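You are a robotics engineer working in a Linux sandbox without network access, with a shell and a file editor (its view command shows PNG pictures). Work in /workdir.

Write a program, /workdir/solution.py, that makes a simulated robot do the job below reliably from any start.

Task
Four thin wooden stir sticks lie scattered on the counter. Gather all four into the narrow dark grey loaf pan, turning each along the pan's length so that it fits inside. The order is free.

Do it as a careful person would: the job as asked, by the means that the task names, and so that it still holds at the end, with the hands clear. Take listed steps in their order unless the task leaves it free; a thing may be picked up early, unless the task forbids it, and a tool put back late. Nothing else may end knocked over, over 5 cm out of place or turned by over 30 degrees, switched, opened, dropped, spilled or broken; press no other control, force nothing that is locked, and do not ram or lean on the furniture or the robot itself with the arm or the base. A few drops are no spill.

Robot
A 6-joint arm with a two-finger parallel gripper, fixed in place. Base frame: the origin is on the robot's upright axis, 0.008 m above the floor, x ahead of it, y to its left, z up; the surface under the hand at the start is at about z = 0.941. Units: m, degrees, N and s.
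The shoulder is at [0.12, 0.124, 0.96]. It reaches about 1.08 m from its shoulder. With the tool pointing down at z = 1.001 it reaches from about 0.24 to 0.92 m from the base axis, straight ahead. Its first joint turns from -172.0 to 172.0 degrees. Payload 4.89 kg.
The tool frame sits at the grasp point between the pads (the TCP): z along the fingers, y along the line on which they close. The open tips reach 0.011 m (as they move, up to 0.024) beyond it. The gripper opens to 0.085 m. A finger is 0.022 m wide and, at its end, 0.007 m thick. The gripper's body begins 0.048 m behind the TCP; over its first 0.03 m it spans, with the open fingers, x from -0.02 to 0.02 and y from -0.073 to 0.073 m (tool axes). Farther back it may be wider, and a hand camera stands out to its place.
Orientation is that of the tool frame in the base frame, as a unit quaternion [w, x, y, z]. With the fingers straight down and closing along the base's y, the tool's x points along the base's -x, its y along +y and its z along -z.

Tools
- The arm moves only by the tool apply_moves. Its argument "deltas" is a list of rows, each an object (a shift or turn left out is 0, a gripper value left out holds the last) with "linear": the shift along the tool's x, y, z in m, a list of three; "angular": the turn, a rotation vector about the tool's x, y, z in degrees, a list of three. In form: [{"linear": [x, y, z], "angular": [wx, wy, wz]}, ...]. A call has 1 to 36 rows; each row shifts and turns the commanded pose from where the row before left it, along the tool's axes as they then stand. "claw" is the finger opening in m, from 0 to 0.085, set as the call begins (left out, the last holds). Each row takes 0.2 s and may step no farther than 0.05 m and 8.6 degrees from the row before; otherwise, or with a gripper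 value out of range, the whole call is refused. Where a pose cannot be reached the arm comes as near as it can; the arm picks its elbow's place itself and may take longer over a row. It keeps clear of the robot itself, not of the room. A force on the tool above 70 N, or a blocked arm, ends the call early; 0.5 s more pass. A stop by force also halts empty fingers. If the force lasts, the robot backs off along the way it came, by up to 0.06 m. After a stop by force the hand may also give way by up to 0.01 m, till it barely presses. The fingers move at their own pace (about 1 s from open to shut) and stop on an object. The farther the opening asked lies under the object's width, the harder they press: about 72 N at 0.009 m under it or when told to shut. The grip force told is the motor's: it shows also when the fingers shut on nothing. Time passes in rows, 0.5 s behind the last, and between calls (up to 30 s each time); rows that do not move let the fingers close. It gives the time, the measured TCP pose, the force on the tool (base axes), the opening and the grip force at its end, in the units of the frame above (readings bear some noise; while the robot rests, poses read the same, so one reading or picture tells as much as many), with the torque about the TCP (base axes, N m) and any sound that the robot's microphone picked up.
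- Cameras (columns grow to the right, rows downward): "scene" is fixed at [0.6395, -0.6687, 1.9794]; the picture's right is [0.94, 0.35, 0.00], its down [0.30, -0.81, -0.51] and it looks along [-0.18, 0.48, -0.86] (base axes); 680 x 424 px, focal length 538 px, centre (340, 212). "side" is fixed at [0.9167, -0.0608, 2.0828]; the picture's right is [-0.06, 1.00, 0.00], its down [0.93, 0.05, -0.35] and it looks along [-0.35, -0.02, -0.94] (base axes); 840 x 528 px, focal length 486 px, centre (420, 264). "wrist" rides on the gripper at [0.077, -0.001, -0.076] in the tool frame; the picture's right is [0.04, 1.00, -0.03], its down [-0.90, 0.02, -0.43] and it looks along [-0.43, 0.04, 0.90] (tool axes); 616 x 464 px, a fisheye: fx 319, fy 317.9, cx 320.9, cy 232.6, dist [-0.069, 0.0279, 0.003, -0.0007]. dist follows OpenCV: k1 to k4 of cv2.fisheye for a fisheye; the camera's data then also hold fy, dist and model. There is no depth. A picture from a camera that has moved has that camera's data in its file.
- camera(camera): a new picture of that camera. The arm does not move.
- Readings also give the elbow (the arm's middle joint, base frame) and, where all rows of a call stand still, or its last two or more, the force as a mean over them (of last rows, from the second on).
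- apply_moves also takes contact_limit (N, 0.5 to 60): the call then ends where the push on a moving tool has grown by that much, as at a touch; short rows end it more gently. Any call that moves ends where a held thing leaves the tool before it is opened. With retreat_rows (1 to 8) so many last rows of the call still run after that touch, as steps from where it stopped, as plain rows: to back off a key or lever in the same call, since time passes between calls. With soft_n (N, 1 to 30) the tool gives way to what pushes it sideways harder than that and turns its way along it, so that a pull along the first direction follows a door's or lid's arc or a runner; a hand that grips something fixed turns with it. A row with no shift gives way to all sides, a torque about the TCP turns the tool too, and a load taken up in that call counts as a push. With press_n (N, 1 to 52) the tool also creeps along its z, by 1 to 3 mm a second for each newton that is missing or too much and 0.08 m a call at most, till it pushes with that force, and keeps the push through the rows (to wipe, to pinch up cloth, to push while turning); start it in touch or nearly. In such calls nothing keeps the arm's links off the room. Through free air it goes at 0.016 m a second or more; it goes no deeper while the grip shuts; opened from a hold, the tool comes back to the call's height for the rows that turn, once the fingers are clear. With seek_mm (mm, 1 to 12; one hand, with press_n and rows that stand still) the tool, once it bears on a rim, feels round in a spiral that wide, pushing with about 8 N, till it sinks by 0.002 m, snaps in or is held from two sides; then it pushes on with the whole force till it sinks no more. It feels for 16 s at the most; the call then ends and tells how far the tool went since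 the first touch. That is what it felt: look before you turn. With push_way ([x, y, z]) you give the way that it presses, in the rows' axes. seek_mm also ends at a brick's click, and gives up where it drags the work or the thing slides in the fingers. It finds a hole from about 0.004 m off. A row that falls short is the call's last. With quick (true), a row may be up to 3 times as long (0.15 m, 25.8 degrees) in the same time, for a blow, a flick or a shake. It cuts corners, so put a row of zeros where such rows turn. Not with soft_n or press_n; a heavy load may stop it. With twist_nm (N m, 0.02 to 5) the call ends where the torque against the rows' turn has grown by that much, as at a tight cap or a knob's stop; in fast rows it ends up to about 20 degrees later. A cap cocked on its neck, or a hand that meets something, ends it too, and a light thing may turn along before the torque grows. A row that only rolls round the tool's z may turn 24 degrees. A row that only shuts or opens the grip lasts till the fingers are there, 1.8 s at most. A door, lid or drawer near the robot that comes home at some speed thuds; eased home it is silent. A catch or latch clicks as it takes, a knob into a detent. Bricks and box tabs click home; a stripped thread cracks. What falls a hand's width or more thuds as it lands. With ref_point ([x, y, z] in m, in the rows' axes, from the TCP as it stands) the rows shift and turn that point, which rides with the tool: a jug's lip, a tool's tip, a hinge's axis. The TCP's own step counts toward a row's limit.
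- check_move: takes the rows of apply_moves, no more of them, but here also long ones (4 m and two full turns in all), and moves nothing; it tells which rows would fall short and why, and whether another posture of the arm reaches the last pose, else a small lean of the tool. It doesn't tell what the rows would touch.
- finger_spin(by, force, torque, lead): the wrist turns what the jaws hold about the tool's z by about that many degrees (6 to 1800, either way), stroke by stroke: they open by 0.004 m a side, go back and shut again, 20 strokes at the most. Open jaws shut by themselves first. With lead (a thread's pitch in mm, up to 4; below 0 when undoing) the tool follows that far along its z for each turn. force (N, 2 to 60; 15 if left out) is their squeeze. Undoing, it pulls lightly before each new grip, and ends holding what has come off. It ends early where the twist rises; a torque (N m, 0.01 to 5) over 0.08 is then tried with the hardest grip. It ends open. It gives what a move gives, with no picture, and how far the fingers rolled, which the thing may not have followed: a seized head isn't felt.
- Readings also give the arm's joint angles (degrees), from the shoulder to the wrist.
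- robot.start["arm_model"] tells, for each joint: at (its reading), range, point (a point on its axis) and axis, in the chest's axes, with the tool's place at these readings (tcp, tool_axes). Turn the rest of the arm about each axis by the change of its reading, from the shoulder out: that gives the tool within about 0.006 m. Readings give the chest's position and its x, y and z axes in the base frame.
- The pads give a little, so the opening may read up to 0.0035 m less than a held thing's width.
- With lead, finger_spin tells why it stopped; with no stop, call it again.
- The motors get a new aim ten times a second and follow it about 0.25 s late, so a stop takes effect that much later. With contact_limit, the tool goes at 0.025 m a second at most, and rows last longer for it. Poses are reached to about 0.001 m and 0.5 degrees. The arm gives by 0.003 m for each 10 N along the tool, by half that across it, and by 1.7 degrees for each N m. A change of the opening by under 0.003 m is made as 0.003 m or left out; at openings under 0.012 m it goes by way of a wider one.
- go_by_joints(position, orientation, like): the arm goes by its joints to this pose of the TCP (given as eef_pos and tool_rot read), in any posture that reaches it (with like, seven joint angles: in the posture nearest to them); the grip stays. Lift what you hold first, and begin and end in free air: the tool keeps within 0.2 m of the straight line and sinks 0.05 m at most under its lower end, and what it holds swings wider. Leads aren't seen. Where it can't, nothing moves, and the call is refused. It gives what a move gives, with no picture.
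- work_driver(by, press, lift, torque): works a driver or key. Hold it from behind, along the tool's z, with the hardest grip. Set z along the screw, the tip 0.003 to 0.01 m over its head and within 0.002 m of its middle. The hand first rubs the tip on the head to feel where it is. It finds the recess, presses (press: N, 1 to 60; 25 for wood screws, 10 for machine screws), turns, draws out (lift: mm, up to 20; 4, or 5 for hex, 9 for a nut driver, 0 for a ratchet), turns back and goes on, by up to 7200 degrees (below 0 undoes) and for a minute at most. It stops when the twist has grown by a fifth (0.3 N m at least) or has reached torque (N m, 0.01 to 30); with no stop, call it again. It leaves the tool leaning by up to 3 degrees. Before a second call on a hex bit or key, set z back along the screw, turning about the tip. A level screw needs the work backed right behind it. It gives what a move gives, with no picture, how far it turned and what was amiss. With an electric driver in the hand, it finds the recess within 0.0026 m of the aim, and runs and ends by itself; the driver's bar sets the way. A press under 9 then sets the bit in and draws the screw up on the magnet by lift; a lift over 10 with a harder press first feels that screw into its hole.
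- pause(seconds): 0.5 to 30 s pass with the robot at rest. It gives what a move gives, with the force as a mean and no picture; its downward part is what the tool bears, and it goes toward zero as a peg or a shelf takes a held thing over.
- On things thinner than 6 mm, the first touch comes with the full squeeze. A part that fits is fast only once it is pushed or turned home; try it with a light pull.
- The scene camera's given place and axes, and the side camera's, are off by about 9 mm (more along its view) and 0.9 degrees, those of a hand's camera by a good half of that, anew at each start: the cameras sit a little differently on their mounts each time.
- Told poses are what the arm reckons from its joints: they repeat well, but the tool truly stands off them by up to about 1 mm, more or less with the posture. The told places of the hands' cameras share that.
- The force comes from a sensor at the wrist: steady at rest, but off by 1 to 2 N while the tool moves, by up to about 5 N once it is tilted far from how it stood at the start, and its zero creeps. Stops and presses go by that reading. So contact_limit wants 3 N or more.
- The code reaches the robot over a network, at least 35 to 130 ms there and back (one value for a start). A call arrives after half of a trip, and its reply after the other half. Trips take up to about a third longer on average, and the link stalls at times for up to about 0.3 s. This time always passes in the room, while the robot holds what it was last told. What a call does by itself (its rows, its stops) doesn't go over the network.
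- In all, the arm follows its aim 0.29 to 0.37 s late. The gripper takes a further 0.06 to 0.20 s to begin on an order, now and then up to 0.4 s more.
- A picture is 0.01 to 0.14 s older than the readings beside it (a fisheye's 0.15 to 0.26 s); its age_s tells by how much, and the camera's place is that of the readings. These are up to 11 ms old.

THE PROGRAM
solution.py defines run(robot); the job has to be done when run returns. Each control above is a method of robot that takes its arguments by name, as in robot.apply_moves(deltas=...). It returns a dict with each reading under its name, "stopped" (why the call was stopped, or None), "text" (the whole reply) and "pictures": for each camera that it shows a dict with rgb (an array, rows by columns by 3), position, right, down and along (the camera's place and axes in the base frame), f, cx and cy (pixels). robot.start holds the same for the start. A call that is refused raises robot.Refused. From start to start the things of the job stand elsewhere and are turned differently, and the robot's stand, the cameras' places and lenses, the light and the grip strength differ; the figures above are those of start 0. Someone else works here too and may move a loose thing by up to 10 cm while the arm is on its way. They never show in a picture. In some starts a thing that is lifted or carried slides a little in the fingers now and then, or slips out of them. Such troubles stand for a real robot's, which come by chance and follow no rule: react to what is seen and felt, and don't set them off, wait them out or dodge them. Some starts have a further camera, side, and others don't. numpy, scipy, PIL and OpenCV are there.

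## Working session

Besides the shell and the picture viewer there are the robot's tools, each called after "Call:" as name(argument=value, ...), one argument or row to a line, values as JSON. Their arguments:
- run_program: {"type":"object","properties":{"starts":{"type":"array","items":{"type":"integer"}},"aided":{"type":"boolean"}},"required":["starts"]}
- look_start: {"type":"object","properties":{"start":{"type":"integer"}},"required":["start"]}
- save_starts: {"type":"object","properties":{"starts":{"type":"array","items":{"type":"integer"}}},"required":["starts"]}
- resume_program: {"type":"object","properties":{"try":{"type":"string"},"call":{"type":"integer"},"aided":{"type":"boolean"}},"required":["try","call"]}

Start 0 reads:
time: 0.0
eef_pos: [0.4715, -0.0512, 1.2471]
tool_rot: [0.0, 0.0, 1.0, 0.0]
ft_force: [0.0, 0.0, 0.0]
moment: [0.0, 0.0, 0.0]
gripper_width: 0.0852
grasp_force: 0.0
joint angles: [-25.9, -11.3, 0.0, 84.7, 73.4, 90.0, -26.0]
elbow: [-0.0121, 0.043, 1.3772]
chest position: [-0.0002, 0.0001, 0.96]
chest axes: [[1.0, 0.0, 0.0], [0.0, 1.0, 0.0], [0.0, 0.0, 1.0]]
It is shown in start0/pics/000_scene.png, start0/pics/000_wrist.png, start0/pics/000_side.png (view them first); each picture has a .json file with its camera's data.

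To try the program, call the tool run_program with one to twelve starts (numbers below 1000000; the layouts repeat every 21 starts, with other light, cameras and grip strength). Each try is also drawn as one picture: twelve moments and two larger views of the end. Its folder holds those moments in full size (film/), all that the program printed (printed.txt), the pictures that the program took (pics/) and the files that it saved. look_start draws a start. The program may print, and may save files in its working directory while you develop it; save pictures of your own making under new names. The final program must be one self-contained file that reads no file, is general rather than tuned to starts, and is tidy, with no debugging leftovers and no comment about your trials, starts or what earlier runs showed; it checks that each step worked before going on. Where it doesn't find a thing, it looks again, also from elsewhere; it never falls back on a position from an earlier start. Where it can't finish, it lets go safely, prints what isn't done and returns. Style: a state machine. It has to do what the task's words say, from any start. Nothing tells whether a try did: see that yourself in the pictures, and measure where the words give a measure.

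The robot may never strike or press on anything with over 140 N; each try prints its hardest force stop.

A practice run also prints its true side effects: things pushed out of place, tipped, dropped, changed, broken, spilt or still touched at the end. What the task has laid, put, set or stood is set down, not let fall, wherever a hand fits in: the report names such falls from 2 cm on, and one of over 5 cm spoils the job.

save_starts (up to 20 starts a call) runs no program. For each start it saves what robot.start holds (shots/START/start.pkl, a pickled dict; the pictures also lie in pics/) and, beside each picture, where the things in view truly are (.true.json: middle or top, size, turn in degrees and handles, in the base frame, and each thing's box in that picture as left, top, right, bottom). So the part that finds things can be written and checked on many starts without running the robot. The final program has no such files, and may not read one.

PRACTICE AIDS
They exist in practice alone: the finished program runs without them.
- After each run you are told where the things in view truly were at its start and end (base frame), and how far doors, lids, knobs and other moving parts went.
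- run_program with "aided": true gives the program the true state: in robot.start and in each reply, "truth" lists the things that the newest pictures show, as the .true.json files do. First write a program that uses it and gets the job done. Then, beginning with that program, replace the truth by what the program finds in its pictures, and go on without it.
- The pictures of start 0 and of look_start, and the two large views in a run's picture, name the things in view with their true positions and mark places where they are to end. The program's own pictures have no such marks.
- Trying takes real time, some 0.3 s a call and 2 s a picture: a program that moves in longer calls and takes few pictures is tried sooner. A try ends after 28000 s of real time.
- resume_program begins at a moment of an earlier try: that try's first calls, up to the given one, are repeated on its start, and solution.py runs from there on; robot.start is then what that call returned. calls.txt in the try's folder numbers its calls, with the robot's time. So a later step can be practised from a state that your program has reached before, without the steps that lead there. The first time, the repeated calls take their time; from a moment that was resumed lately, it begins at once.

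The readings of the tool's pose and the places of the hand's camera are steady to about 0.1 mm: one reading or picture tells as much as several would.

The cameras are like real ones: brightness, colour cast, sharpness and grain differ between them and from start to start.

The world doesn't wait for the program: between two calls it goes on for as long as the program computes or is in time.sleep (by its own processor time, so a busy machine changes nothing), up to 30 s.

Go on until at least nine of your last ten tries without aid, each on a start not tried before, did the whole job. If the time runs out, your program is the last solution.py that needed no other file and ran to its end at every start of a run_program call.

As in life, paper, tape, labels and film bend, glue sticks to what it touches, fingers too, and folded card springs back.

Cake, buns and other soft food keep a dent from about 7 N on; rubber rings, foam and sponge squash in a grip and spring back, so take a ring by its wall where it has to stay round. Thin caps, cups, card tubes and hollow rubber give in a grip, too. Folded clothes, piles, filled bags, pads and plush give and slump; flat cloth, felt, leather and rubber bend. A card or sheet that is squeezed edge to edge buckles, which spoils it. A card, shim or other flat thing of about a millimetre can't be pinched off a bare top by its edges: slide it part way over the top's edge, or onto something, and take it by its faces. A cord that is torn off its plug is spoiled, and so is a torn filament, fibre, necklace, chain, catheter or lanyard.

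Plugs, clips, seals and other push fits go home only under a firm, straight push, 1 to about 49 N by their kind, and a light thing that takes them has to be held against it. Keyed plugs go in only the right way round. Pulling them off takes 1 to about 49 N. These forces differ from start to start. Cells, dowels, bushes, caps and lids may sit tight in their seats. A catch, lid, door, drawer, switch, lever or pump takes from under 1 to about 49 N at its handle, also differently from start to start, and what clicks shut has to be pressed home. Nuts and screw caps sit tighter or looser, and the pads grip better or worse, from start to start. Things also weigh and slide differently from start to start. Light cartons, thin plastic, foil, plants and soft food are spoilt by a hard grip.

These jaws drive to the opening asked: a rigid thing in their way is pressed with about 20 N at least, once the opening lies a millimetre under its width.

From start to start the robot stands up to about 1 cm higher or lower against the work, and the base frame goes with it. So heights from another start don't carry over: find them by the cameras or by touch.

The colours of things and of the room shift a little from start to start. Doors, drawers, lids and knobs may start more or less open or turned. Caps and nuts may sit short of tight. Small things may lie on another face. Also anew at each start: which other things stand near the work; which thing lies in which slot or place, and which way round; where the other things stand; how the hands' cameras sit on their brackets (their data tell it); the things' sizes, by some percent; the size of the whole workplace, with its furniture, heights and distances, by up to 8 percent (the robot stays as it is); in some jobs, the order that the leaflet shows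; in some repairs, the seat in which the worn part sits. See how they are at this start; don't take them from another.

```bash
cd /workdir; ls -laR . | head -50; cat start0/pics/*.json; nproc; python3 -V; python3 -c "import cv2, scipy, numpy; print(cv2.__version__, scipy.__version__, numpy.__version__)"
```

```text
.:
total 16
drwxr-xr-x  4 agent agent 4096 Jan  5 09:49 .
drwxr-xr-x 22 root  root  4096 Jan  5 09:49 ..
drwxr-xr-x  2 agent agent 4096 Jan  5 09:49 pics
drwxr-xr-x  3 agent agent 4096 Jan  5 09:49 start0

./pics:
total 8
drwxr-xr-x 2 agent agent 4096 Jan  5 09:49 .
drwxr-xr-x 4 agent agent 4096 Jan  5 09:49 ..

./start0:
total 12
drwxr-xr-x 3 agent agent 4096 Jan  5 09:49 .
drwxr-xr-x 4 agent agent 4096 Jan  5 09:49 ..
drwxr-xr-x 2 agent agent 4096 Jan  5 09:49 pics

./start0/pics:
total 1324
drwxr-xr-x 2 agent agent   4096 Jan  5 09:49 .
drwxr-xr-x 3 agent agent   4096 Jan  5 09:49 ..
-rw-r--r-- 1 agent agent    196 Jan  1  1970 000_scene.json
-rw-r--r-- 1 agent agent 381374 Jan  1  1970 000_scene.png
-rw-r--r-- 1 agent agent    199 Jan  1  1970 000_side.json
-rw-r--r-- 1 agent agent 599753 Jan  1  1970 000_side.png
-rw-r--r-- 1 agent agent    271 Jan  1  1970 000_wrist.json
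-rw-r--r-- 1 agent agent 345631 Jan  1  1970 000_wrist.png
{"position": [0.6395, -0.6687, 1.9794], "right": [0.9355, 0.3534, 0.0], "down": [0.3041, -0.8051, -0.5093], "along": [-0.18, 0.4764, -0.8606], "f": 538.0, "cx": 340.0, "cy": 212.0, "age_s": 0.096}{"position": [0.9167, -0.0608, 2.0828], "right": [-0.0563, 0.9984, 0.0], "down": [0.9349, 0.0528, -0.3509], "along": [-0.3503, -0.0198, -0.9364], "f": 486.5, "cx": 420.0, "cy": 264.0, "age_s": 0.098}{"position": [0.3945, -0.0522, 1.3243], "right": [-0.0357, 0.9989, 0.028], "down": [0.9005, 0.02, 0.4343], "along": [0.4332, 0.0408, -0.9003], "f": 319.0, "cx": 320.9, "cy": 232.6, "fy": 317.9, "dist": [-0.069, 0.0279, 0.003, -0.0007], "model": "fisheye", "age_s": 0.186}2
Python 3.13.15
4.12.0 1.16.1 2.3.5
```

View /workdir/start0/pics/000_scene.png

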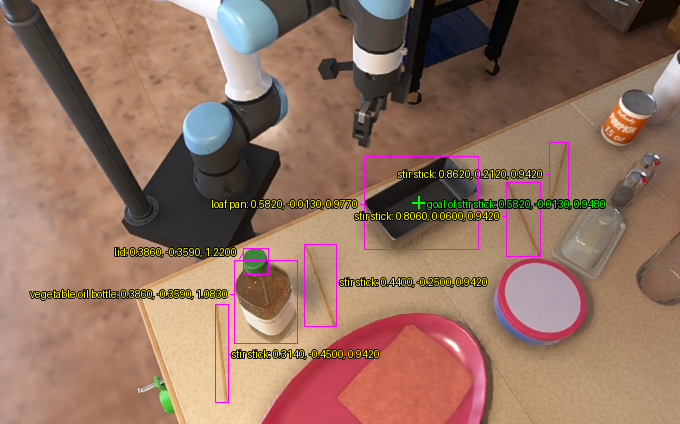

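View /workdir/start0/pics/000_wrist.png

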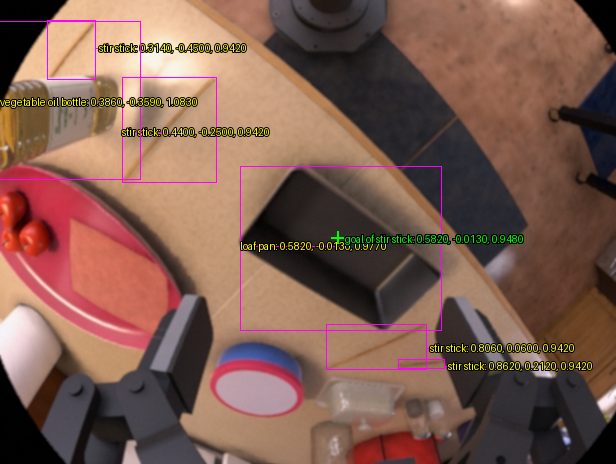

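View /workdir/start0/pics/000_side.png

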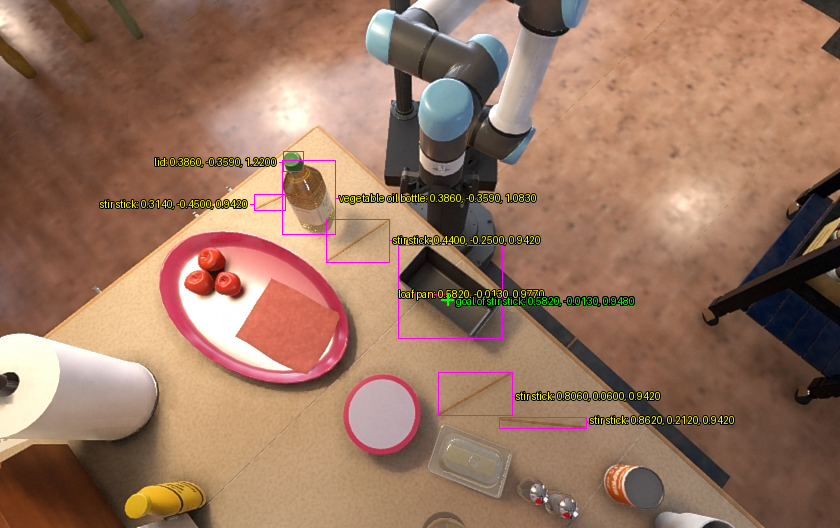

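Call:
save_starts(
  starts=[0,1,2,3,4,5,6,7,8,9,10,11,12,13,14,15,16,17,18,19],
)

```text
shots/0: start.pkl, pics/000_scene.true.json, pics/000_wrist.true.json, pics/000_side.true.json
shots/1: start.pkl, pics/000_scene.true.json, pics/000_wrist.true.json, pics/000_side.true.json
shots/2: start.pkl, pics/000_scene.true.json, pics/000_wrist.true.json, pics/000_side.true.json
shots/3: start.pkl, pics/000_scene.true.json, pics/000_wrist.true.json, pics/000_side.true.json
shots/4: start.pkl, pics/000_scene.true.json, pics/000_wrist.true.json, pics/000_side.true.json
shots/5: start.pkl, pics/000_scene.true.json, pics/000_wrist.true.json, pics/000_side.true.json
shots/6: start.pkl, pics/000_scene.true.json, pics/000_wrist.true.json, pics/000_side.true.json
shots/7: start.pkl, pics/000_scene.true.json, pics/000_wrist.true.json, pics/000_side.true.json
shots/8: start.pkl, pics/000_scene.true.json, pics/000_wrist.true.json, pics/000_side.true.json
shots/9: start.pkl, pics/000_scene.true.json, pics/000_wrist.true.json, pics/000_side.true.json
shots/10: start.pkl, pics/000_scene.true.json, pics/000_wrist.true.json, pics/000_side.true.json
shots/11: start.pkl, pics/000_scene.true.json, pics/000_wrist.true.json, pics/000_side.true.json
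shots/12: start.pkl, pics/000_scene.true.json, pics/000_wrist.true.json, pics/000_side.true.json
shots/13: start.pkl, pics/000_scene.true.json, pics/000_wrist.true.json, pics/000_side.true.json
shots/14: start.pkl, pics/000_scene.true.json, pics/000_wrist.true.json, pics/000_side.true.json
shots/15: start.pkl, pics/000_scene.true.json, pics/000_wrist.true.json, pics/000_side.true.json
shots/16: start.pkl, pics/000_scene.true.json, pics/000_wrist.true.json, pics/000_side.true.json
shots/17: start.pkl, pics/000_scene.true.json, pics/000_wrist.true.json, pics/000_side.true.json
shots/18: start.pkl, pics/000_scene.true.json, pics/000_wrist.true.json, pics/000_side.true.json
shots/19: start.pkl, pics/000_scene.true.json, pics/000_wrist.true.json, pics/000_side.true.json
```

```bash
cd /workdir; ls shots shots/0 shots/0/pics; cat shots/0/pics/000_scene.true.json; echo; python3 -c "
import pickle
d=pickle.load(open('shots/0/start.pkl','rb'))
for k,v in d.items():
    if k=='pictures':
        for c,p in v.items(): print(c,{a:(b.shape if hasattr(b,'shape') else b) for a,b in p.items()})
    else: print(k,v)
"
```

```text
shots:
0
1
10
11
12
13
14
15
16
17
18
19
2
3
4
5
6
7
8
9

shots/0:
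pics
start.pkl

shots/0/pics:
000_scene.json
000_scene.png
000_scene.true.json
000_side.json
000_side.png
000_side.true.json
000_wrist.json
000_wrist.png
000_wrist.true.json
{"time_s": 0.0, "things": [{"name": "stir stick", "centre": [0.862, 0.212, 0.942], "size": [0.006, 0.003, 0.195], "yaw": -2.0, "tilt": 90, "foot_top_z": [0.941, 0.944], "box": [549, 142, 568, 206]}, {"name": "loaf pan", "centre": [0.582, -0.013, 0.977], "size": [0.115, 0.229, 0.073], "yaw": 144.0, "tilt": 0, "foot_top_z": [0.941, 1.014], "box": [364, 156, 478, 249]}, {"name": "stir stick", "centre": [0.44, -0.25, 0.942], "size": [0.006, 0.003, 0.195], "yaw": 40.0, "tilt": 90, "foot_top_z": [0.941, 0.944], "box": [304, 244, 336, 326]}, {"name": "stir stick", "centre": [0.314, -0.45, 0.942], "size": [0.006, 0.003, 0.195], "yaw": 33.0, "tilt": 90, "foot_top_z": [0.941, 0.944], "box": [215, 304, 228, 402]}, {"name": "stir stick", "centre": [0.806, 0.06, 0.942], "size": [0.006, 0.003, 0.195], "yaw": 32.0, "tilt": 90, "foot_top_z": [0.941, 0.944], "box": [506, 182, 540, 256]}, {"name": "lid", "centre": [0.386, -0.359, 1.22], "size": [0.038, 0.038, 0.019], "yaw": 169.0, "tilt": 0, "foot_top_z": [1.21, 1.229], "box": [243, 248, 268, 274]}, {"name": "vegetable oil bottle", "centre": [0.386, -0.359, 1.083], "size": [0.083, 0.083, 0.285], "yaw": 169.0, "tilt": 0, "foot_top_z": [0.941, 1.225], "box": [234, 260, 297, 343]}]}
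stopped None
text time: 0.0
eef_pos: [0.4715, -0.0512, 1.2471]
tool_rot: [0.0, 0.0, 1.0, 0.0]
ft_force: [0.0, 0.0, 0.0]
moment: [0.0, 0.0, 0.0]
gripper_width: 0.0852
grasp_force: 0.0
joint angles: [-25.9, -11.3, 0.0, 84.7, 73.4, 90.0, -26.0]
elbow: [-0.0121, 0.043, 1.3772]
chest position: [-0.0002, 0.0001, 0.96]
chest axes: [[1.0, 0.0, 0.0], [0.0, 1.0, 0.0], [0.0, 0.0, 1.0]]
time 0.0
eef_pos [0.4715, -0.0512, 1.2471]
tool_rot [0.0, 0.0, 1.0, 0.0]
ft_force [0.0, 0.0, 0.0]
moment [0.0, 0.0, 0.0]
gripper_width 0.0852
grasp_force 0.0
joint angles [-25.9, -11.3, 0.0, 84.7, 73.4, 90.0, -26.0]
elbow [-0.0121, 0.043, 1.3772]
chest position [-0.0002, 0.0001, 0.96]
chest axes [[1.0, 0.0, 0.0], [0.0, 1.0, 0.0], [0.0, 0.0, 1.0]]
scene {'position': (3,), 'right': (3,), 'down': (3,), 'along': (3,), 'f': 538.0, 'cx': 340.0, 'cy': 212.0, 'age_s': 0.096, 'rgb': (424, 680, 3)}
wrist {'position': (3,), 'right': (3,), 'down': (3,), 'along': (3,), 'f': 319.0, 'cx': 320.9, 'cy': 232.6, 'fy': 317.9, 'dist': (4,), 'model': 'fisheye', 'age_s': 0.186, 'rgb': (464, 616, 3)}
side {'position': (3,), 'right': (3,), 'down': (3,), 'along': (3,), 'f': 486.5, 'cx': 420.0, 'cy': 264.0, 'age_s': 0.098, 'rgb': (528, 840, 3)}
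arm_model {'at': [-25.94, -11.31, 0.0, 84.67, 73.39, 90.04, -25.98], 'range': [[-170.0, 170.0], [-95.0, 112.0], [0.0, 0.0], [2.0, 164.0], [-66.0, 273.0], [-170.0, 170.0], [-175.0, 175.0]], 'point': [[0.06, 0.0, 0.0], [0.1204, 0.1241, 0.0], [0.1204, 0.1241, 0.0], [-0.0119, 0.0428, 0.4167], [0.3258, -0.1216, 0.529], [0.3814, -0.0074, 0.529], [0.4713, -0.0512, 0.4291]], 'axis': [[0.0, 0.0, 1.0], [0.4375, 0.8992, 0.0], [0.0, 0.0, 0.0], [0.4375, 0.8992, 0.0], [-0.4375, -0.8992, 0.0], [-0.8992, 0.4375, -0.0005], [0.0002, -0.0008, -1.0]], 'slides': [False, False, False, False, False, False, False], 'tcp': [0.4714, -0.0513, 0.287], 'tool_axes': [[-1.0, -0.0007, -0.0002], [-0.0007, 1.0, -0.0008], [0.0002, -0.0008, -1.0]]}
```

Call:
save_starts(
  starts=[20,21,22,23,24,25,26,27,28,29,30,31,32,33,34,35,36,37,38,39],
)

```text
shots/20: start.pkl, pics/000_scene.true.json, pics/000_wrist.true.json, pics/000_side.true.json
shots/21: start.pkl, pics/000_scene.true.json, pics/000_wrist.true.json, pics/000_side.true.json
shots/22: start.pkl, pics/000_scene.true.json, pics/000_wrist.true.json, pics/000_side.true.json
shots/23: start.pkl, pics/000_scene.true.json, pics/000_wrist.true.json, pics/000_side.true.json
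shots/24: start.pkl, pics/000_scene.true.json, pics/000_wrist.true.json, pics/000_side.true.json
shots/25: start.pkl, pics/000_scene.true.json, pics/000_wrist.true.json, pics/000_side.true.json
shots/26: start.pkl, pics/000_scene.true.json, pics/000_wrist.true.json, pics/000_side.true.json
shots/27: start.pkl, pics/000_scene.true.json, pics/000_wrist.true.json, pics/000_side.true.json
shots/28: start.pkl, pics/000_scene.true.json, pics/000_wrist.true.json, pics/000_side.true.json
shots/29: start.pkl, pics/000_scene.true.json, pics/000_wrist.true.json, pics/000_side.true.json
shots/30: start.pkl, pics/000_scene.true.json, pics/000_wrist.true.json, pics/000_side.true.json
shots/31: start.pkl, pics/000_scene.true.json, pics/000_wrist.true.json, pics/000_side.true.json
shots/32: start.pkl, pics/000_scene.true.json, pics/000_wrist.true.json, pics/000_side.true.json
shots/33: start.pkl, pics/000_scene.true.json, pics/000_wrist.true.json, pics/000_side.true.json
shots/34: start.pkl, pics/000_scene.true.json, pics/000_wrist.true.json, pics/000_side.true.json
shots/35: start.pkl, pics/000_scene.true.json, pics/000_wrist.true.json, pics/000_side.true.json
shots/36: start.pkl, pics/000_scene.true.json, pics/000_wrist.true.json, pics/000_side.true.json
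shots/37: start.pkl, pics/000_scene.true.json, pics/000_wrist.true.json, pics/000_side.true.json
shots/38: start.pkl, pics/000_scene.true.json, pics/000_wrist.true.json, pics/000_side.true.json
shots/39: start.pkl, pics/000_scene.true.json, pics/000_wrist.true.json, pics/000_side.true.json
```

```bash
cd /workdir; mkdir -p dev; cat > dev/mont.py <<'E'
import pickle,cv2,numpy as np,json,sys
def load(s): return pickle.load(open(f'/workdir/shots/{s}/start.pkl','rb'))
if __name__=='__main__':
  for g in range(0,20,6):
    ims=[]
    for s in range(g,min(g+6,20)):
        d=load(s); im=d['pictures']['scene']['rgb'][...,::-1].copy()
        im=cv2.resize(im,(680,424))
        cv2.putText(im,str(s),(5,25),0,1,(0,255,0),2); ims.append(im)
    while len(ims)<6: ims.append(ims[0]*0)
    cv2.imwrite(f'dev/m{g}.png',np.vstack([np.hstack(ims[i:i+2]) for i in (0,2,4)]))
  for s in range(20):
    d=load(s)
    print('==',s,d['eef_pos'],d['tool_rot'],d['joint angles'],d['chest position'],[(c,p['rgb'].shape[:2],p['f'],p.get('model'),np.round(p['position'],2).tolist()) for c,p in d['pictures'].items()])
    T={}
    for c in d['pictures']:
        for t in json.load(open(f'shots/{s}/pics/000_{c}.true.json'))['things']:
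            T.setdefault((t['name'],tuple(t['centre'])),[t,[]])[1].append(c)
    for k,(t,c) in sorted(T.items()): print('  ',t['name'],t['centre'],t['size'],t['yaw'],t['tilt'],t['foot_top_z'],c)
E
python3 dev/mont.py
```

```text
== 0 [0.4715, -0.0512, 1.2471] [0.0, 0.0, 1.0, 0.0] [-25.9, -11.3, 0.0, 84.7, 73.4, 90.0, -26.0] [-0.0002, 0.0001, 0.96] [('scene', (424, 680), 538.0, None, [0.64, -0.67, 1.98]), ('wrist', (464, 616), 319.0, 'fisheye', [0.39, -0.05, 1.32]), ('side', (528, 840), 486.5, None, [0.92, -0.06, 2.08])]
   lid [0.386, -0.359, 1.22] [0.038, 0.038, 0.019] 169.0 0 [1.21, 1.229] ['scene', 'wrist', 'side']
   loaf pan [0.582, -0.013, 0.977] [0.115, 0.229, 0.073] 144.0 0 [0.941, 1.014] ['scene', 'wrist', 'side']
   stir stick [0.314, -0.45, 0.942] [0.006, 0.003, 0.195] 33.0 90 [0.941, 0.944] ['scene', 'wrist', 'side']
   stir stick [0.44, -0.25, 0.942] [0.006, 0.003, 0.195] 40.0 90 [0.941, 0.944] ['scene', 'wrist', 'side']
   stir stick [0.806, 0.06, 0.942] [0.006, 0.003, 0.195] 32.0 90 [0.941, 0.944] ['scene', 'wrist', 'side']
   stir stick [0.862, 0.212, 0.942] [0.006, 0.003, 0.195] -2.0 90 [0.941, 0.944] ['scene', 'wrist', 'side']
   vegetable oil bottle [0.386, -0.359, 1.083] [0.083, 0.083, 0.285] 169.0 0 [0.941, 1.225] ['scene', 'wrist', 'side']
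== 1 [0.263, -0.3904, 1.1697] [0.0, 0.0, 1.0, 0.0] [-80.2, -9.7, 0.0, 94.9, 85.2, 90.0, -80.2] [-0.0, 0.0, 0.9601] [('scene', (424, 680), 376.1, None, [0.86, 0.44, 1.75]), ('wrist', (464, 616), 295.3, 'fisheye', [0.19, -0.4, 1.24]), ('side', (528, 840), 685.7, None, [0.76, -0.71, 1.69])]
   loaf pan [0.436, -0.059, 0.864] [0.101, 0.203, 0.065] 86.0 0 [0.832, 0.897] ['scene', 'wrist', 'side']
   serving platter [0.554, -0.416, 0.848] [0.277, 0.445, 0.031] -28.0 0 [0.832, 0.863] ['scene', 'wrist', 'side']
   stir stick [0.271, -0.401, 0.834] [0.006, 0.003, 0.19] 36.0 90 [0.832, 0.835] ['scene', 'wrist', 'side']
   stir stick [0.382, -0.263, 0.834] [0.006, 0.003, 0.19] 41.0 90 [0.832, 0.835] ['scene', 'wrist', 'side']
   stir stick [0.715, 0.063, 0.834] [0.006, 0.003, 0.19] 35.0 90 [0.832, 0.835] ['scene', 'wrist', 'side']
   stir stick [0.767, 0.182, 0.834] [0.006, 0.003, 0.19] 4.0 90 [0.832, 0.835] ['scene', 'wrist', 'side']
   tomato [0.462, -0.525, 0.857] [0.055, 0.055, 0.048] -40.0 11 [0.826, 0.888] ['scene', 'wrist', 'side']
   tomato [0.516, -0.539, 0.859] [0.055, 0.055, 0.048] -42.0 7 [0.83, 0.887] ['scene', 'wrist', 'side']
   tomato [0.517, -0.476, 0.859] [0.055, 0.055, 0.048] -42.0 6 [0.832, 0.886] ['scene', 'wrist', 'side']
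== 2 [0.5258, 0.193, 1.2041] [0.0, -0.001, 1.0, 0.0] [7.1, -0.1, 0.0, 81.2, 81.0, 90.0, 7.0] [0.0001, -0.0001, 0.9599] [('scene', (424, 680), 471.1, None, [-0.04, -0.82, 1.52]), ('wrist', (464, 616), 307.7, 'fisheye', [0.45, 0.19, 1.28]), ('side', (528, 840), 725.3, None, [0.64, -1.27, 1.69])]
   loaf pan [0.432, -0.139, 0.888] [0.102, 0.204, 0.065] -48.0 0 [0.855, 0.92] ['scene', 'wrist', 'side']
   stir stick [0.277, -0.449, 0.857] [0.006, 0.003, 0.183] 17.0 90 [0.855, 0.858] ['scene', 'wrist', 'side']
   stir stick [0.419, -0.289, 0.857] [0.006, 0.003, 0.183] 61.0 90 [0.855, 0.858] ['scene', 'wrist', 'side']
   stir stick [0.734, -0.022, 0.857] [0.006, 0.003, 0.183] 17.0 90 [0.855, 0.858] ['scene', 'wrist', 'side']
   stir stick [0.806, 0.094, 0.857] [0.006, 0.003, 0.183] 8.0 90 [0.855, 0.858] ['scene', 'wrist', 'side']
== 3 [0.3847, 0.0498, 1.3502] [0.001, 0.0, 1.0, 0.0] [-15.4, -16.6, 0.0, 71.6, 55.1, 90.0, -15.3] [0.0, 0.0, 0.9599] [('scene', (424, 680), 562.5, None, [0.96, -0.52, 1.98]), ('wrist', (464, 616), 296.1, 'fisheye', [0.3, 0.04, 1.43]), ('side', (528, 840), 421.2, None, [0.53, -0.09, 2.19])]
   loaf pan [0.514, -0.079, 1.008] [0.117, 0.235, 0.075] 70.0 0 [0.97, 1.045] ['scene', 'wrist', 'side']
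   stir stick [0.234, -0.498, 0.972] [0.007, 0.003, 0.217] 6.0 90 [0.97, 0.974] ['scene', 'wrist', 'side']
   stir stick [0.367, -0.357, 0.972] [0.007, 0.003, 0.217] 55.0 90 [0.97, 0.974] ['scene', 'wrist', 'side']
   stir stick [0.761, -0.045, 0.972] [0.007, 0.003, 0.217] 25.0 90 [0.97, 0.974] ['scene', 'wrist', 'side']
   stir stick [0.836, 0.084, 0.972] [0.007, 0.003, 0.217] -20.0 90 [0.97, 0.974] ['scene', 'wrist', 'side']
== 4 [0.352, -0.3175, 1.3008] [0.0, 0.0, 1.0, 0.0] [-65.5, -6.4, 0.0, 72.2, 65.8, 90.0, -65.5] [-0.0, 0.0001, 0.96] [('scene', (424, 680), 582.5, None, [0.86, 0.82, 2.1]), ('wrist', (464, 616), 309.2, 'fisheye', [0.27, -0.32, 1.38]), ('side', (528, 840), 577.6, None, [0.4, -0.27, 2.2])]
   loaf pan [0.516, -0.035, 1.016] [0.118, 0.235, 0.075] 126.0 0 [0.978, 1.053] ['scene', 'wrist', 'side']Traceback (most recent call last):
  File "/workdir/dev/mont.py", line 19, in <module>
    for k,(t,c) in sorted(T.items()): print('  ',t['name'],t['centre'],t['size'],t['yaw'],t['tilt'],t['foot_top_z'],c)
                                                                       ~^^^^^^^^
KeyError: 'size'
```

```bash
cd /workdir; sed -i "s/t\['size'\],t\['yaw'\],t\['tilt'\],t\['foot_top_z'\],c)/t.get('size'),t.get('yaw'),t.get('tilt'),t.get('foot_top_z'),''.join(x[:2] for x in c))/; s/for s in range(20):/for s in range(4,21):/; s/,d\['chest position'\]//" dev/mont.py; python3 dev/mont.py
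```

```text
== 4 [0.352, -0.3175, 1.3008] [0.0, 0.0, 1.0, 0.0] [-65.5, -6.4, 0.0, 72.2, 65.8, 90.0, -65.5] [('scene', (424, 680), 582.5, None, [0.86, 0.82, 2.1]), ('wrist', (464, 616), 309.2, 'fisheye', [0.27, -0.32, 1.38]), ('side', (528, 840), 577.6, None, [0.4, -0.27, 2.2])]
   loaf pan [0.516, -0.035, 1.016] [0.118, 0.235, 0.075] 126.0 0 [0.978, 1.053] scwrsi
   napkin [0.593, -0.436, 0.983] None None None None scwrsi
   serving platter [0.536, -0.521, 0.996] [0.321, 0.516, 0.036] -35.0 0 [0.978, 1.014] scwrsi
   stir stick [0.251, -0.476, 0.98] [0.007, 0.003, 0.215] 11.0 90 [0.978, 0.982] scwrsi
   stir stick [0.393, -0.265, 0.98] [0.007, 0.003, 0.215] 42.0 90 [0.978, 0.982] scwrsi
   stir stick [0.776, -0.027, 0.98] [0.007, 0.003, 0.215] 44.0 90 [0.978, 0.982] scwrsi
   stir stick [0.841, 0.143, 0.98] [0.007, 0.003, 0.215] -14.0 90 [0.978, 0.982] scwrsi
   tomato [0.413, -0.633, 1.007] [0.064, 0.064, 0.056] -47.0 11 [0.971, 1.043] scwrsi
   tomato [0.484, -0.584, 1.01] [0.064, 0.064, 0.056] -49.0 6 [0.978, 1.041] scwrsi
== 5 [0.381, -0.072, 1.3531] [0.0, 0.0, 1.0, -0.001] [-36.6, -16.3, 0.0, 70.9, 54.6, 90.0, -36.6] [('scene', (424, 680), 546.4, None, [0.79, -0.94, 1.65]), ('wrist', (464, 616), 299.0, 'fisheye', [0.3, -0.07, 1.43]), ('side', (528, 840), 544.0, None, [0.31, -0.42, 2.13])]
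   jar of barley [0.642, -0.183, 1.053] [0.098, 0.093, 0.18] -3.0 0 [0.963, 1.143] scwrsi
   loaf pan [0.432, -0.093, 1.0] [0.117, 0.234, 0.074] -40.0 0 [0.963, 1.037] scwrsi
   spice jar [0.617, 0.034, 1.018] [0.049, 0.049, 0.111] 71.0 0 [0.963, 1.074] scwrsi
   stir stick [0.237, -0.499, 0.964] [0.006, 0.003, 0.208] 21.0 90 [0.963, 0.966] scwrsi
   stir stick [0.37, -0.306, 0.964] [0.006, 0.003, 0.208] 54.0 90 [0.963, 0.966] scwrsi
   stir stick [0.734, -0.002, 0.964] [0.006, 0.003, 0.208] 19.0 90 [0.963, 0.966] scwrsi
   stir stick [0.796, 0.129, 0.964] [0.006, 0.003, 0.208] -19.0 90 [0.963, 0.966] scwrsi
== 6 [0.4272, 0.2058, 1.2095] [0.0, 0.0, 1.0, 0.001] [10.6, -11.6, 0.0, 90.6, 78.9, 89.9, 10.6] [('scene', (424, 680), 466.6, None, [0.1, -0.82, 1.52]), ('wrist', (464, 616), 322.9, 'fisheye', [0.35, 0.21, 1.29]), ('side', (528, 840), 557.8, None, [1.13, -0.11, 1.74])]
   loaf pan [0.491, -0.077, 0.875] [0.102, 0.204, 0.065] 164.0 0 [0.843, 0.908] scwrsi
   stir stick [0.326, -0.393, 0.844] [0.005, 0.003, 0.17] 5.0 90 [0.843, 0.845] scwrsi
   stir stick [0.476, -0.25, 0.844] [0.005, 0.003, 0.17] 74.0 90 [0.843, 0.845] scwrsi
   stir stick [0.738, 0.062, 0.844] [0.005, 0.003, 0.17] 34.0 90 [0.843, 0.845] scwrsi
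   stir stick [0.8, 0.163, 0.844] [0.005, 0.003, 0.17] -4.0 90 [0.843, 0.845] scwrsi
== 7 [0.2535, -0.3575, 1.3414] [0.001, 0.001, 1.0, 0.0] [-80.8, -7.1, 0.0, 66.1, 59.1, 89.9, -80.7] [('scene', (424, 680), 496.4, None, [1.09, -0.21, 1.95]), ('wrist', (464, 616), 298.3, 'fisheye', [0.17, -0.35, 1.42]), ('side', (528, 840), 489.3, None, [0.63, 0.18, 2.1])]
   loaf pan [0.57, -0.014, 0.985] [0.115, 0.231, 0.073] -67.0 0 [0.948, 1.021] scwrsi
   stir stick [0.3, -0.428, 0.95] [0.006, 0.003, 0.209] 0.0 90 [0.948, 0.951] scwrsi
   stir stick [0.416, -0.284, 0.95] [0.006, 0.003, 0.209] 46.0 90 [0.948, 0.951] scwrsi
   stir stick [0.778, 0.049, 0.95] [0.006, 0.003, 0.209] 47.0 90 [0.948, 0.951] scwrsi
   stir stick [0.837, 0.202, 0.95] [0.006, 0.003, 0.209] 13.0 90 [0.948, 0.951] scwrsi
== 8 [0.3691, 0.2977, 1.2414] [0.0, -0.001, 1.0, 0.0] [25.7, -9.5, 0.0, 84.1, 74.6, 90.0, 25.6] [('scene', (424, 680), 384.9, None, [1.17, 0.32, 1.7]), ('wrist', (464, 616), 308.9, 'fisheye', [0.29, 0.29, 1.32]), ('side', (528, 840), 583.8, None, [0.81, -0.75, 1.68])]
   loaf pan [0.612, 0.045, 0.903] [0.106, 0.211, 0.067] -150.0 0 [0.869, 0.936] scwrsi
   stir stick [0.373, -0.425, 0.871] [0.006, 0.003, 0.18] 18.0 90 [0.869, 0.872] scwrsi
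   stir stick [0.48, -0.236, 0.871] [0.006, 0.003, 0.18] 50.0 90 [0.869, 0.872] scwrsi
   stir stick [0.803, 0.063, 0.871] [0.006, 0.003, 0.18] 28.0 90 [0.869, 0.872] scwrsi
   stir stick [0.845, 0.211, 0.871] [0.006, 0.003, 0.18] 0.0 90 [0.869, 0.872] scwrsi
== 9 [0.3924, -0.3242, 1.144] [0.0, 0.0, 1.0, 0.0] [-61.0, -6.4, 0.0, 95.8, 89.4, 90.0, -61.0] [('scene', (424, 680), 546.0, None, [0.99, -0.74, 1.63]), ('wrist', (464, 616), 299.0, 'fisheye', [0.31, -0.33, 1.22]), ('side', (528, 840), 504.8, None, [0.85, 0.04, 1.98])]
   loaf pan [0.488, -0.086, 0.895] [0.105, 0.209, 0.067] -80.0 0 [0.862, 0.928] scwrsi
   napkin [0.648, -0.371, 0.866] None None None None scwrsi
   serving platter [0.608, -0.454, 0.878] [0.285, 0.459, 0.032] -26.0 0 [0.862, 0.894] scwrsi
   stir stick [0.333, -0.484, 0.863] [0.006, 0.003, 0.196] 18.0 90 [0.862, 0.865] scwrsi
   stir stick [0.456, -0.276, 0.863] [0.006, 0.003, 0.196] 55.0 90 [0.862, 0.865] scwrsi
   stir stick [0.693, 0.041, 0.863] [0.006, 0.003, 0.196] 27.0 90 [0.862, 0.865] scwrsi
   stir stick [0.813, 0.182, 0.863] [0.006, 0.003, 0.196] -10.0 90 [0.862, 0.865] scwrsi
   tomato [0.516, -0.569, 0.887] [0.057, 0.057, 0.049] -38.0 11 [0.855, 0.919] scwrsi
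   tomato [0.571, -0.516, 0.89] [0.057, 0.057, 0.049] -40.0 6 [0.862, 0.917] scwrsi
   tomato [0.572, -0.581, 0.889] [0.057, 0.057, 0.049] -40.0 7 [0.86, 0.919] scwrsi
== 10 [0.5022, 0.1065, 1.2179] [0.0, -0.001, 1.0, 0.0] [-3.6, -6.7, 0.0, 85.3, 78.5, 90.0, -3.7] [('scene', (424, 680), 489.2, None, [0.2, -0.97, 1.59]), ('wrist', (464, 616), 291.3, 'fisheye', [0.42, 0.1, 1.3]), ('side', (528, 840), 440.7, None, [0.83, -0.09, 1.98])]
   loaf pan [0.545, -0.108, 0.91] [0.105, 0.211, 0.067] 107.0 0 [0.876, 0.943] scwrsi
   stir stick [0.26, -0.502, 0.878] [0.006, 0.003, 0.201] -9.0 90 [0.876, 0.879] scwrsi
   stir stick [0.398, -0.337, 0.878] [0.006, 0.003, 0.201] 30.0 90 [0.876, 0.879] scwrsi
   stir stick [0.73, -0.065, 0.878] [0.006, 0.003, 0.201] 31.0 90 [0.876, 0.879] scwrsi
   stir stick [0.823, 0.011, 0.878] [0.006, 0.003, 0.201] -21.0 90 [0.876, 0.879] scwrsi
== 11 [0.2423, -0.3039, 1.28] [0.001, -0.001, 1.0, 0.0] [-81.3, -18.0, 0.0, 84.2, 66.3, 89.9, -81.4] [('scene', (424, 680), 383.1, None, [1.0, 0.19, 1.94]), ('wrist', (464, 616), 294.5, 'fisheye', [0.16, -0.3, 1.36]), ('side', (528, 840), 670.2, None, [0.37, 0.05, 2.14])]
   loaf pan [0.532, 0.004, 0.967] [0.113, 0.227, 0.072] 108.0 0 [0.931, 1.003] scwrsi
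   stir stick [0.278, -0.488, 0.933] [0.006, 0.003, 0.188] 33.0 90 [0.931, 0.934] scwrsi
   stir stick [0.406, -0.289, 0.933] [0.006, 0.003, 0.188] 70.0 90 [0.931, 0.934] scwrsi
   stir stick [0.727, 0.052, 0.933] [0.006, 0.003, 0.188] 49.0 90 [0.931, 0.934] scwrsi
   stir stick [0.78, 0.223, 0.933] [0.006, 0.003, 0.188] -10.0 90 [0.931, 0.934] scwrsi
== 12 [0.55, -0.112, 1.2126] [0.0, 0.0, 1.0, 0.0] [-28.4, -0.2, 0.0, 79.9, 79.7, 90.0, -28.4] [('scene', (424, 680), 579.5, None, [1.1, -0.29, 1.8]), ('wrist', (464, 616), 301.6, 'fisheye', [0.47, -0.11, 1.29]), ('side', (528, 840), 656.1, None, [0.47, 0.54, 1.8])]
   loaf pan [0.568, -0.009, 0.882] [0.103, 0.205, 0.065] 113.0 0 [0.85, 0.915] scwrsi
   napkin [0.654, -0.352, 0.854] None None None None scwrsi
   stir stick [0.365, -0.443, 0.851] [0.006, 0.003, 0.196] 29.0 90 [0.85, 0.853] scwrsi
   stir stick [0.441, -0.266, 0.851] [0.006, 0.003, 0.196] 58.0 90 [0.85, 0.853] scwrsi
   stir stick [0.729, 0.057, 0.851] [0.006, 0.003, 0.196] 46.0 90 [0.85, 0.853] scwrsi
   stir stick [0.812, 0.185, 0.851] [0.006, 0.003, 0.196] -12.0 90 [0.85, 0.853] scwrsi
   tin lid [0.857, -0.16, 0.906] [0.17, 0.169, 0.016] -36.0 0 [0.898, 0.914] scwrsi
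== 13 [0.4743, 0.0157, 1.2663] [0.0, 0.0, 1.0, 0.0] [-16.7, -10.5, 0.0, 81.1, 70.6, 90.0, -16.7] [('scene', (424, 680), 438.9, None, [0.53, -0.85, 1.61]), ('wrist', (464, 616), 320.4, 'fisheye', [0.39, 0.01, 1.34]), ('side', (528, 840), 428.9, None, [0.72, -0.1, 2.12])]
   loaf pan [0.738, -0.051, 0.978] [0.113, 0.226, 0.072] 85.0 0 [0.942, 1.014] scwrsi
   stir stick [0.82, -0.465, 0.944] [0.006, 0.003, 0.189] 67.0 90 [0.942, 0.945] scwrsi
   stir stick [0.844, -0.232, 0.944] [0.006, 0.003, 0.189] 107.0 90 [0.942, 0.945] scwrsi
   stir stick [0.874, 0.369, 0.944] [0.006, 0.003, 0.189] 18.0 90 [0.942, 0.945] scwrsi
   stir stick [0.893, 0.222, 0.944] [0.006, 0.003, 0.189] 84.0 90 [0.942, 0.945] scwrsi
== 14 [0.5537, -0.0872, 1.196] [0.001, 0.0, 1.0, 0.0] [-25.5, -0.8, 0.0, 83.0, 82.3, 89.9, -25.5] [('scene', (424, 680), 582.5, None, [0.42, 0.64, 1.74]), ('wrist', (464, 616), 333.1, 'fisheye', [0.47, -0.09, 1.28]), ('side', (528, 840), 686.9, None, [1.13, -0.34, 1.74])]
   baking box [0.51, -0.216, 0.927] [0.073, 0.045, 0.128] -45.0 0 [0.863, 0.991] scwrsi
   butter [0.845, -0.021, 0.882] [0.031, 0.095, 0.029] -7.0 0 [0.868, 0.896] scwrsi
   butter dish [0.845, -0.021, 0.869] [0.095, 0.153, 0.011] -7.0 0 [0.863, 0.874] scwrsi
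   butter dish cover [0.845, -0.021, 0.909] [0.076, 0.129, 0.082] -7.0 0 [0.868, 0.95] scwrsi
   cookie tin [0.771, -0.208, 0.892] [0.152, 0.15, 0.058] -22.0 0 [0.863, 0.92] scwrsi
   jar lid [0.356, -0.357, 0.949] [0.06, 0.06, 0.015] -111.0 0 [0.941, 0.957] scwrsi
   jar of honey [0.356, -0.357, 0.908] [0.065, 0.062, 0.091] -111.0 0 [0.863, 0.953] scwrsi
   loaf pan [0.515, -0.023, 0.896] [0.105, 0.21, 0.067] -56.0 0 [0.863, 0.93] scwrsi
   stir stick [0.26, -0.408, 0.864] [0.005, 0.003, 0.173] 20.0 90 [0.863, 0.865] scwrsi
   stir stick [0.301, -0.192, 0.864] [0.005, 0.003, 0.173] 49.0 90 [0.863, 0.865] scwrsi
   stir stick [0.737, 0.007, 0.864] [0.005, 0.003, 0.173] 24.0 90 [0.863, 0.865] scwrsi
   stir stick [0.825, 0.121, 0.864] [0.005, 0.003, 0.173] -24.0 90 [0.863, 0.865] scwrsi
   tin lid [0.771, -0.208, 0.916] [0.16, 0.16, 0.015] -22.0 0 [0.909, 0.923] scwrsi
== 15 [0.5552, -0.0261, 1.1429] [-0.001, 0.0, 1.0, 0.0] [-18.7, -1.9, 0.0, 91.9, 89.9, 90.0, -18.6] [('scene', (424, 680), 465.1, None, [0.22, -0.77, 1.73]), ('wrist', (464, 616), 322.7, 'fisheye', [0.48, -0.03, 1.22]), ('side', (528, 840), 725.3, None, [0.17, 0.6, 1.56])]
   butter dish cover [0.895, -0.138, 0.88] [0.074, 0.125, 0.08] 30.0 0 [0.84, 0.92] scwrsi
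   loaf pan [0.45, -0.178, 0.868] [0.102, 0.204, 0.065] -56.0 0 [0.836, 0.901] scwrsi
   stir stick [0.283, -0.468, 0.837] [0.006, 0.003, 0.187] 25.0 90 [0.836, 0.838] scwrsi
   stir stick [0.41, -0.343, 0.837] [0.006, 0.003, 0.187] 37.0 90 [0.836, 0.838] scwrsi
   stir stick [0.771, -0.071, 0.837] [0.006, 0.003, 0.187] 26.0 90 [0.836, 0.838] scwrsi
   stir stick [0.836, 0.048, 0.837] [0.006, 0.003, 0.187] -9.0 90 [0.836, 0.838] scwrsi
   tin lid [0.791, -0.288, 0.891] [0.166, 0.165, 0.015] 1.0 0 [0.883, 0.898] scwrsi
== 16 [0.5399, 0.0573, 1.156] [0.0, 0.0, 1.0, 0.0] [-9.3, -3.7, 0.0, 91.6, 87.9, 90.0, -9.3] [('scene', (424, 680), 472.3, None, [0.02, -0.85, 1.65]), ('wrist', (464, 616), 314.8, 'fisheye', [0.46, 0.05, 1.24]), ('side', (528, 840), 666.9, None, [0.53, -0.51, 1.99])]
   butter [0.852, -0.128, 0.894] [0.031, 0.097, 0.029] -56.0 0 [0.879, 0.908] scwrsi
   butter dish cover [0.852, -0.128, 0.921] [0.077, 0.13, 0.083] -56.0 0 [0.879, 0.962] scwrsi
   loaf pan [0.613, -0.129, 0.908] [0.106, 0.213, 0.068] 33.0 0 [0.874, 0.942] scwrsi
   stir stick [0.239, -0.502, 0.876] [0.005, 0.003, 0.175] 15.0 90 [0.874, 0.877] scwrsi
   stir stick [0.347, -0.351, 0.876] [0.005, 0.003, 0.175] 47.0 90 [0.874, 0.877] scwrsi
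   stir stick [0.725, -0.119, 0.876] [0.005, 0.003, 0.175] 27.0 90 [0.874, 0.877] scwrsi
   stir stick [0.819, 0.028, 0.876] [0.005, 0.003, 0.175] -2.0 90 [0.874, 0.877] scwrsi
== 17 [0.4209, -0.1334, 1.3094] [0.0, 0.0, 1.0, 0.0] [-40.7, -12.1, 0.0, 75.5, 63.3, 90.0, -40.7] [('scene', (424, 680), 485.1, None, [0.63, -0.83, 1.9]), ('wrist', (464, 616), 315.0, 'fisheye', [0.34, -0.13, 1.39]), ('side', (528, 840), 571.8, None, [0.51, -0.21, 2.21])]
   food can [0.44, -0.103, 1.031] [0.077, 0.074, 0.113] 9.0 0 [0.974, 1.087] scwrsi
   loaf pan [0.659, 0.063, 1.012] [0.118, 0.236, 0.075] -103.0 0 [0.974, 1.049] scwrsi
   steel tumbler [0.578, -0.184, 1.063] [0.103, 0.098, 0.177] -123.0 0 [0.974, 1.151] scwrsi
   stir stick [0.37, -0.494, 0.976] [0.006, 0.003, 0.198] 27.0 90 [0.974, 0.977] scwrsi
   stir stick [0.418, -0.275, 0.976] [0.006, 0.003, 0.198] 68.0 90 [0.974, 0.977] scwrsi
   stir stick [0.825, 0.052, 0.976] [0.006, 0.003, 0.198] 42.0 90 [0.974, 0.977] scwrsi
   stir stick [0.892, 0.225, 0.976] [0.006, 0.003, 0.198] -4.0 90 [0.974, 0.977] scwrsi
== 18 [0.4322, 0.1951, 1.1915] [0.0, 0.001, 1.0, 0.001] [9.0, -12.2, 0.0, 93.7, 81.6, 89.9, 9.1] [('scene', (424, 680), 558.9, None, [0.9, -0.74, 1.67]), ('wrist', (464, 616), 328.9, 'fisheye', [0.35, 0.19, 1.27]), ('side', (528, 840), 491.4, None, [1.17, 0.08, 1.67])]
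   loaf pan [0.576, -0.076, 0.895] [0.105, 0.211, 0.067] 45.0 0 [0.861, 0.928] scwrsi
   stir stick [0.23, -0.472, 0.863] [0.006, 0.003, 0.187] 25.0 90 [0.861, 0.864] scwrsi
   stir stick [0.37, -0.329, 0.863] [0.006, 0.003, 0.187] 69.0 90 [0.861, 0.864] scwrsi
   stir stick [0.715, -0.057, 0.863] [0.006, 0.003, 0.187] 21.0 90 [0.861, 0.864] scwrsi
   stir stick [0.783, 0.092, 0.863] [0.006, 0.003, 0.187] -10.0 90 [0.861, 0.864] scwrsi
== 19 [0.5312, -0.1817, 1.196] [0.002, 0.001, 1.0, -0.001] [-36.4, -0.3, 0.0, 82.5, 82.5, 90.0, -36.4] [('scene', (424, 680), 546.8, None, [0.61, -0.77, 1.84]), ('wrist', (464, 616), 302.6, 'fisheye', [0.45, -0.19, 1.28]), ('side', (528, 840), 725.3, None, [0.59, 0.44, 1.79])]
   cookie tin [0.794, -0.292, 0.887] [0.157, 0.154, 0.059] -4.0 0 [0.858, 0.917] scwrsi
   loaf pan [0.473, -0.228, 0.891] [0.105, 0.209, 0.067] 92.0 0 [0.858, 0.924] scwrsi
   stir stick [0.275, -0.539, 0.859] [0.006, 0.003, 0.198] -1.0 90 [0.858, 0.861] scwrsi
   stir stick [0.398, -0.379, 0.859] [0.006, 0.003, 0.198] 59.0 90 [0.858, 0.861] scwrsi
   stir stick [0.738, -0.092, 0.859] [0.006, 0.003, 0.198] 19.0 90 [0.858, 0.861] scwrsi
   stir stick [0.839, -0.018, 0.859] [0.006, 0.003, 0.198] -29.0 90 [0.858, 0.861] scwrsi
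   tin lid [0.794, -0.292, 0.913] [0.165, 0.164, 0.015] -4.0 0 [0.905, 0.92] scwrsi
== 20 [0.4689, -0.1251, 1.2451] [0.0, 0.0, 1.0, 0.0] [-35.3, -9.5, 0.0, 83.5, 74.0, 90.0, -35.3] [('scene', (424, 680), 537.4, None, [0.84, -0.68, 1.81]), ('wrist', (464, 616), 300.2, 'fisheye', [0.39, -0.12, 1.32]), ('side', (528, 840), 457.7, None, [0.9, 0.02, 2.02])]
   loaf pan [0.562, 0.014, 0.931] [0.107, 0.214, 0.068] 153.0 0 [0.897, 0.965] scwrsi
   stir stick [0.391, -0.441, 0.898] [0.006, 0.003, 0.202] 21.0 90 [0.897, 0.9] scwrsi
   stir stick [0.493, -0.252, 0.898] [0.006, 0.003, 0.202] 49.0 90 [0.897, 0.9] scwrsi
   stir stick [0.812, 0.071, 0.898] [0.006, 0.003, 0.202] 32.0 90 [0.897, 0.9] scwrsi
   stir stick [0.841, 0.23, 0.898] [0.006, 0.003, 0.202] 1.0 90 [0.897, 0.9] scwrsi
```

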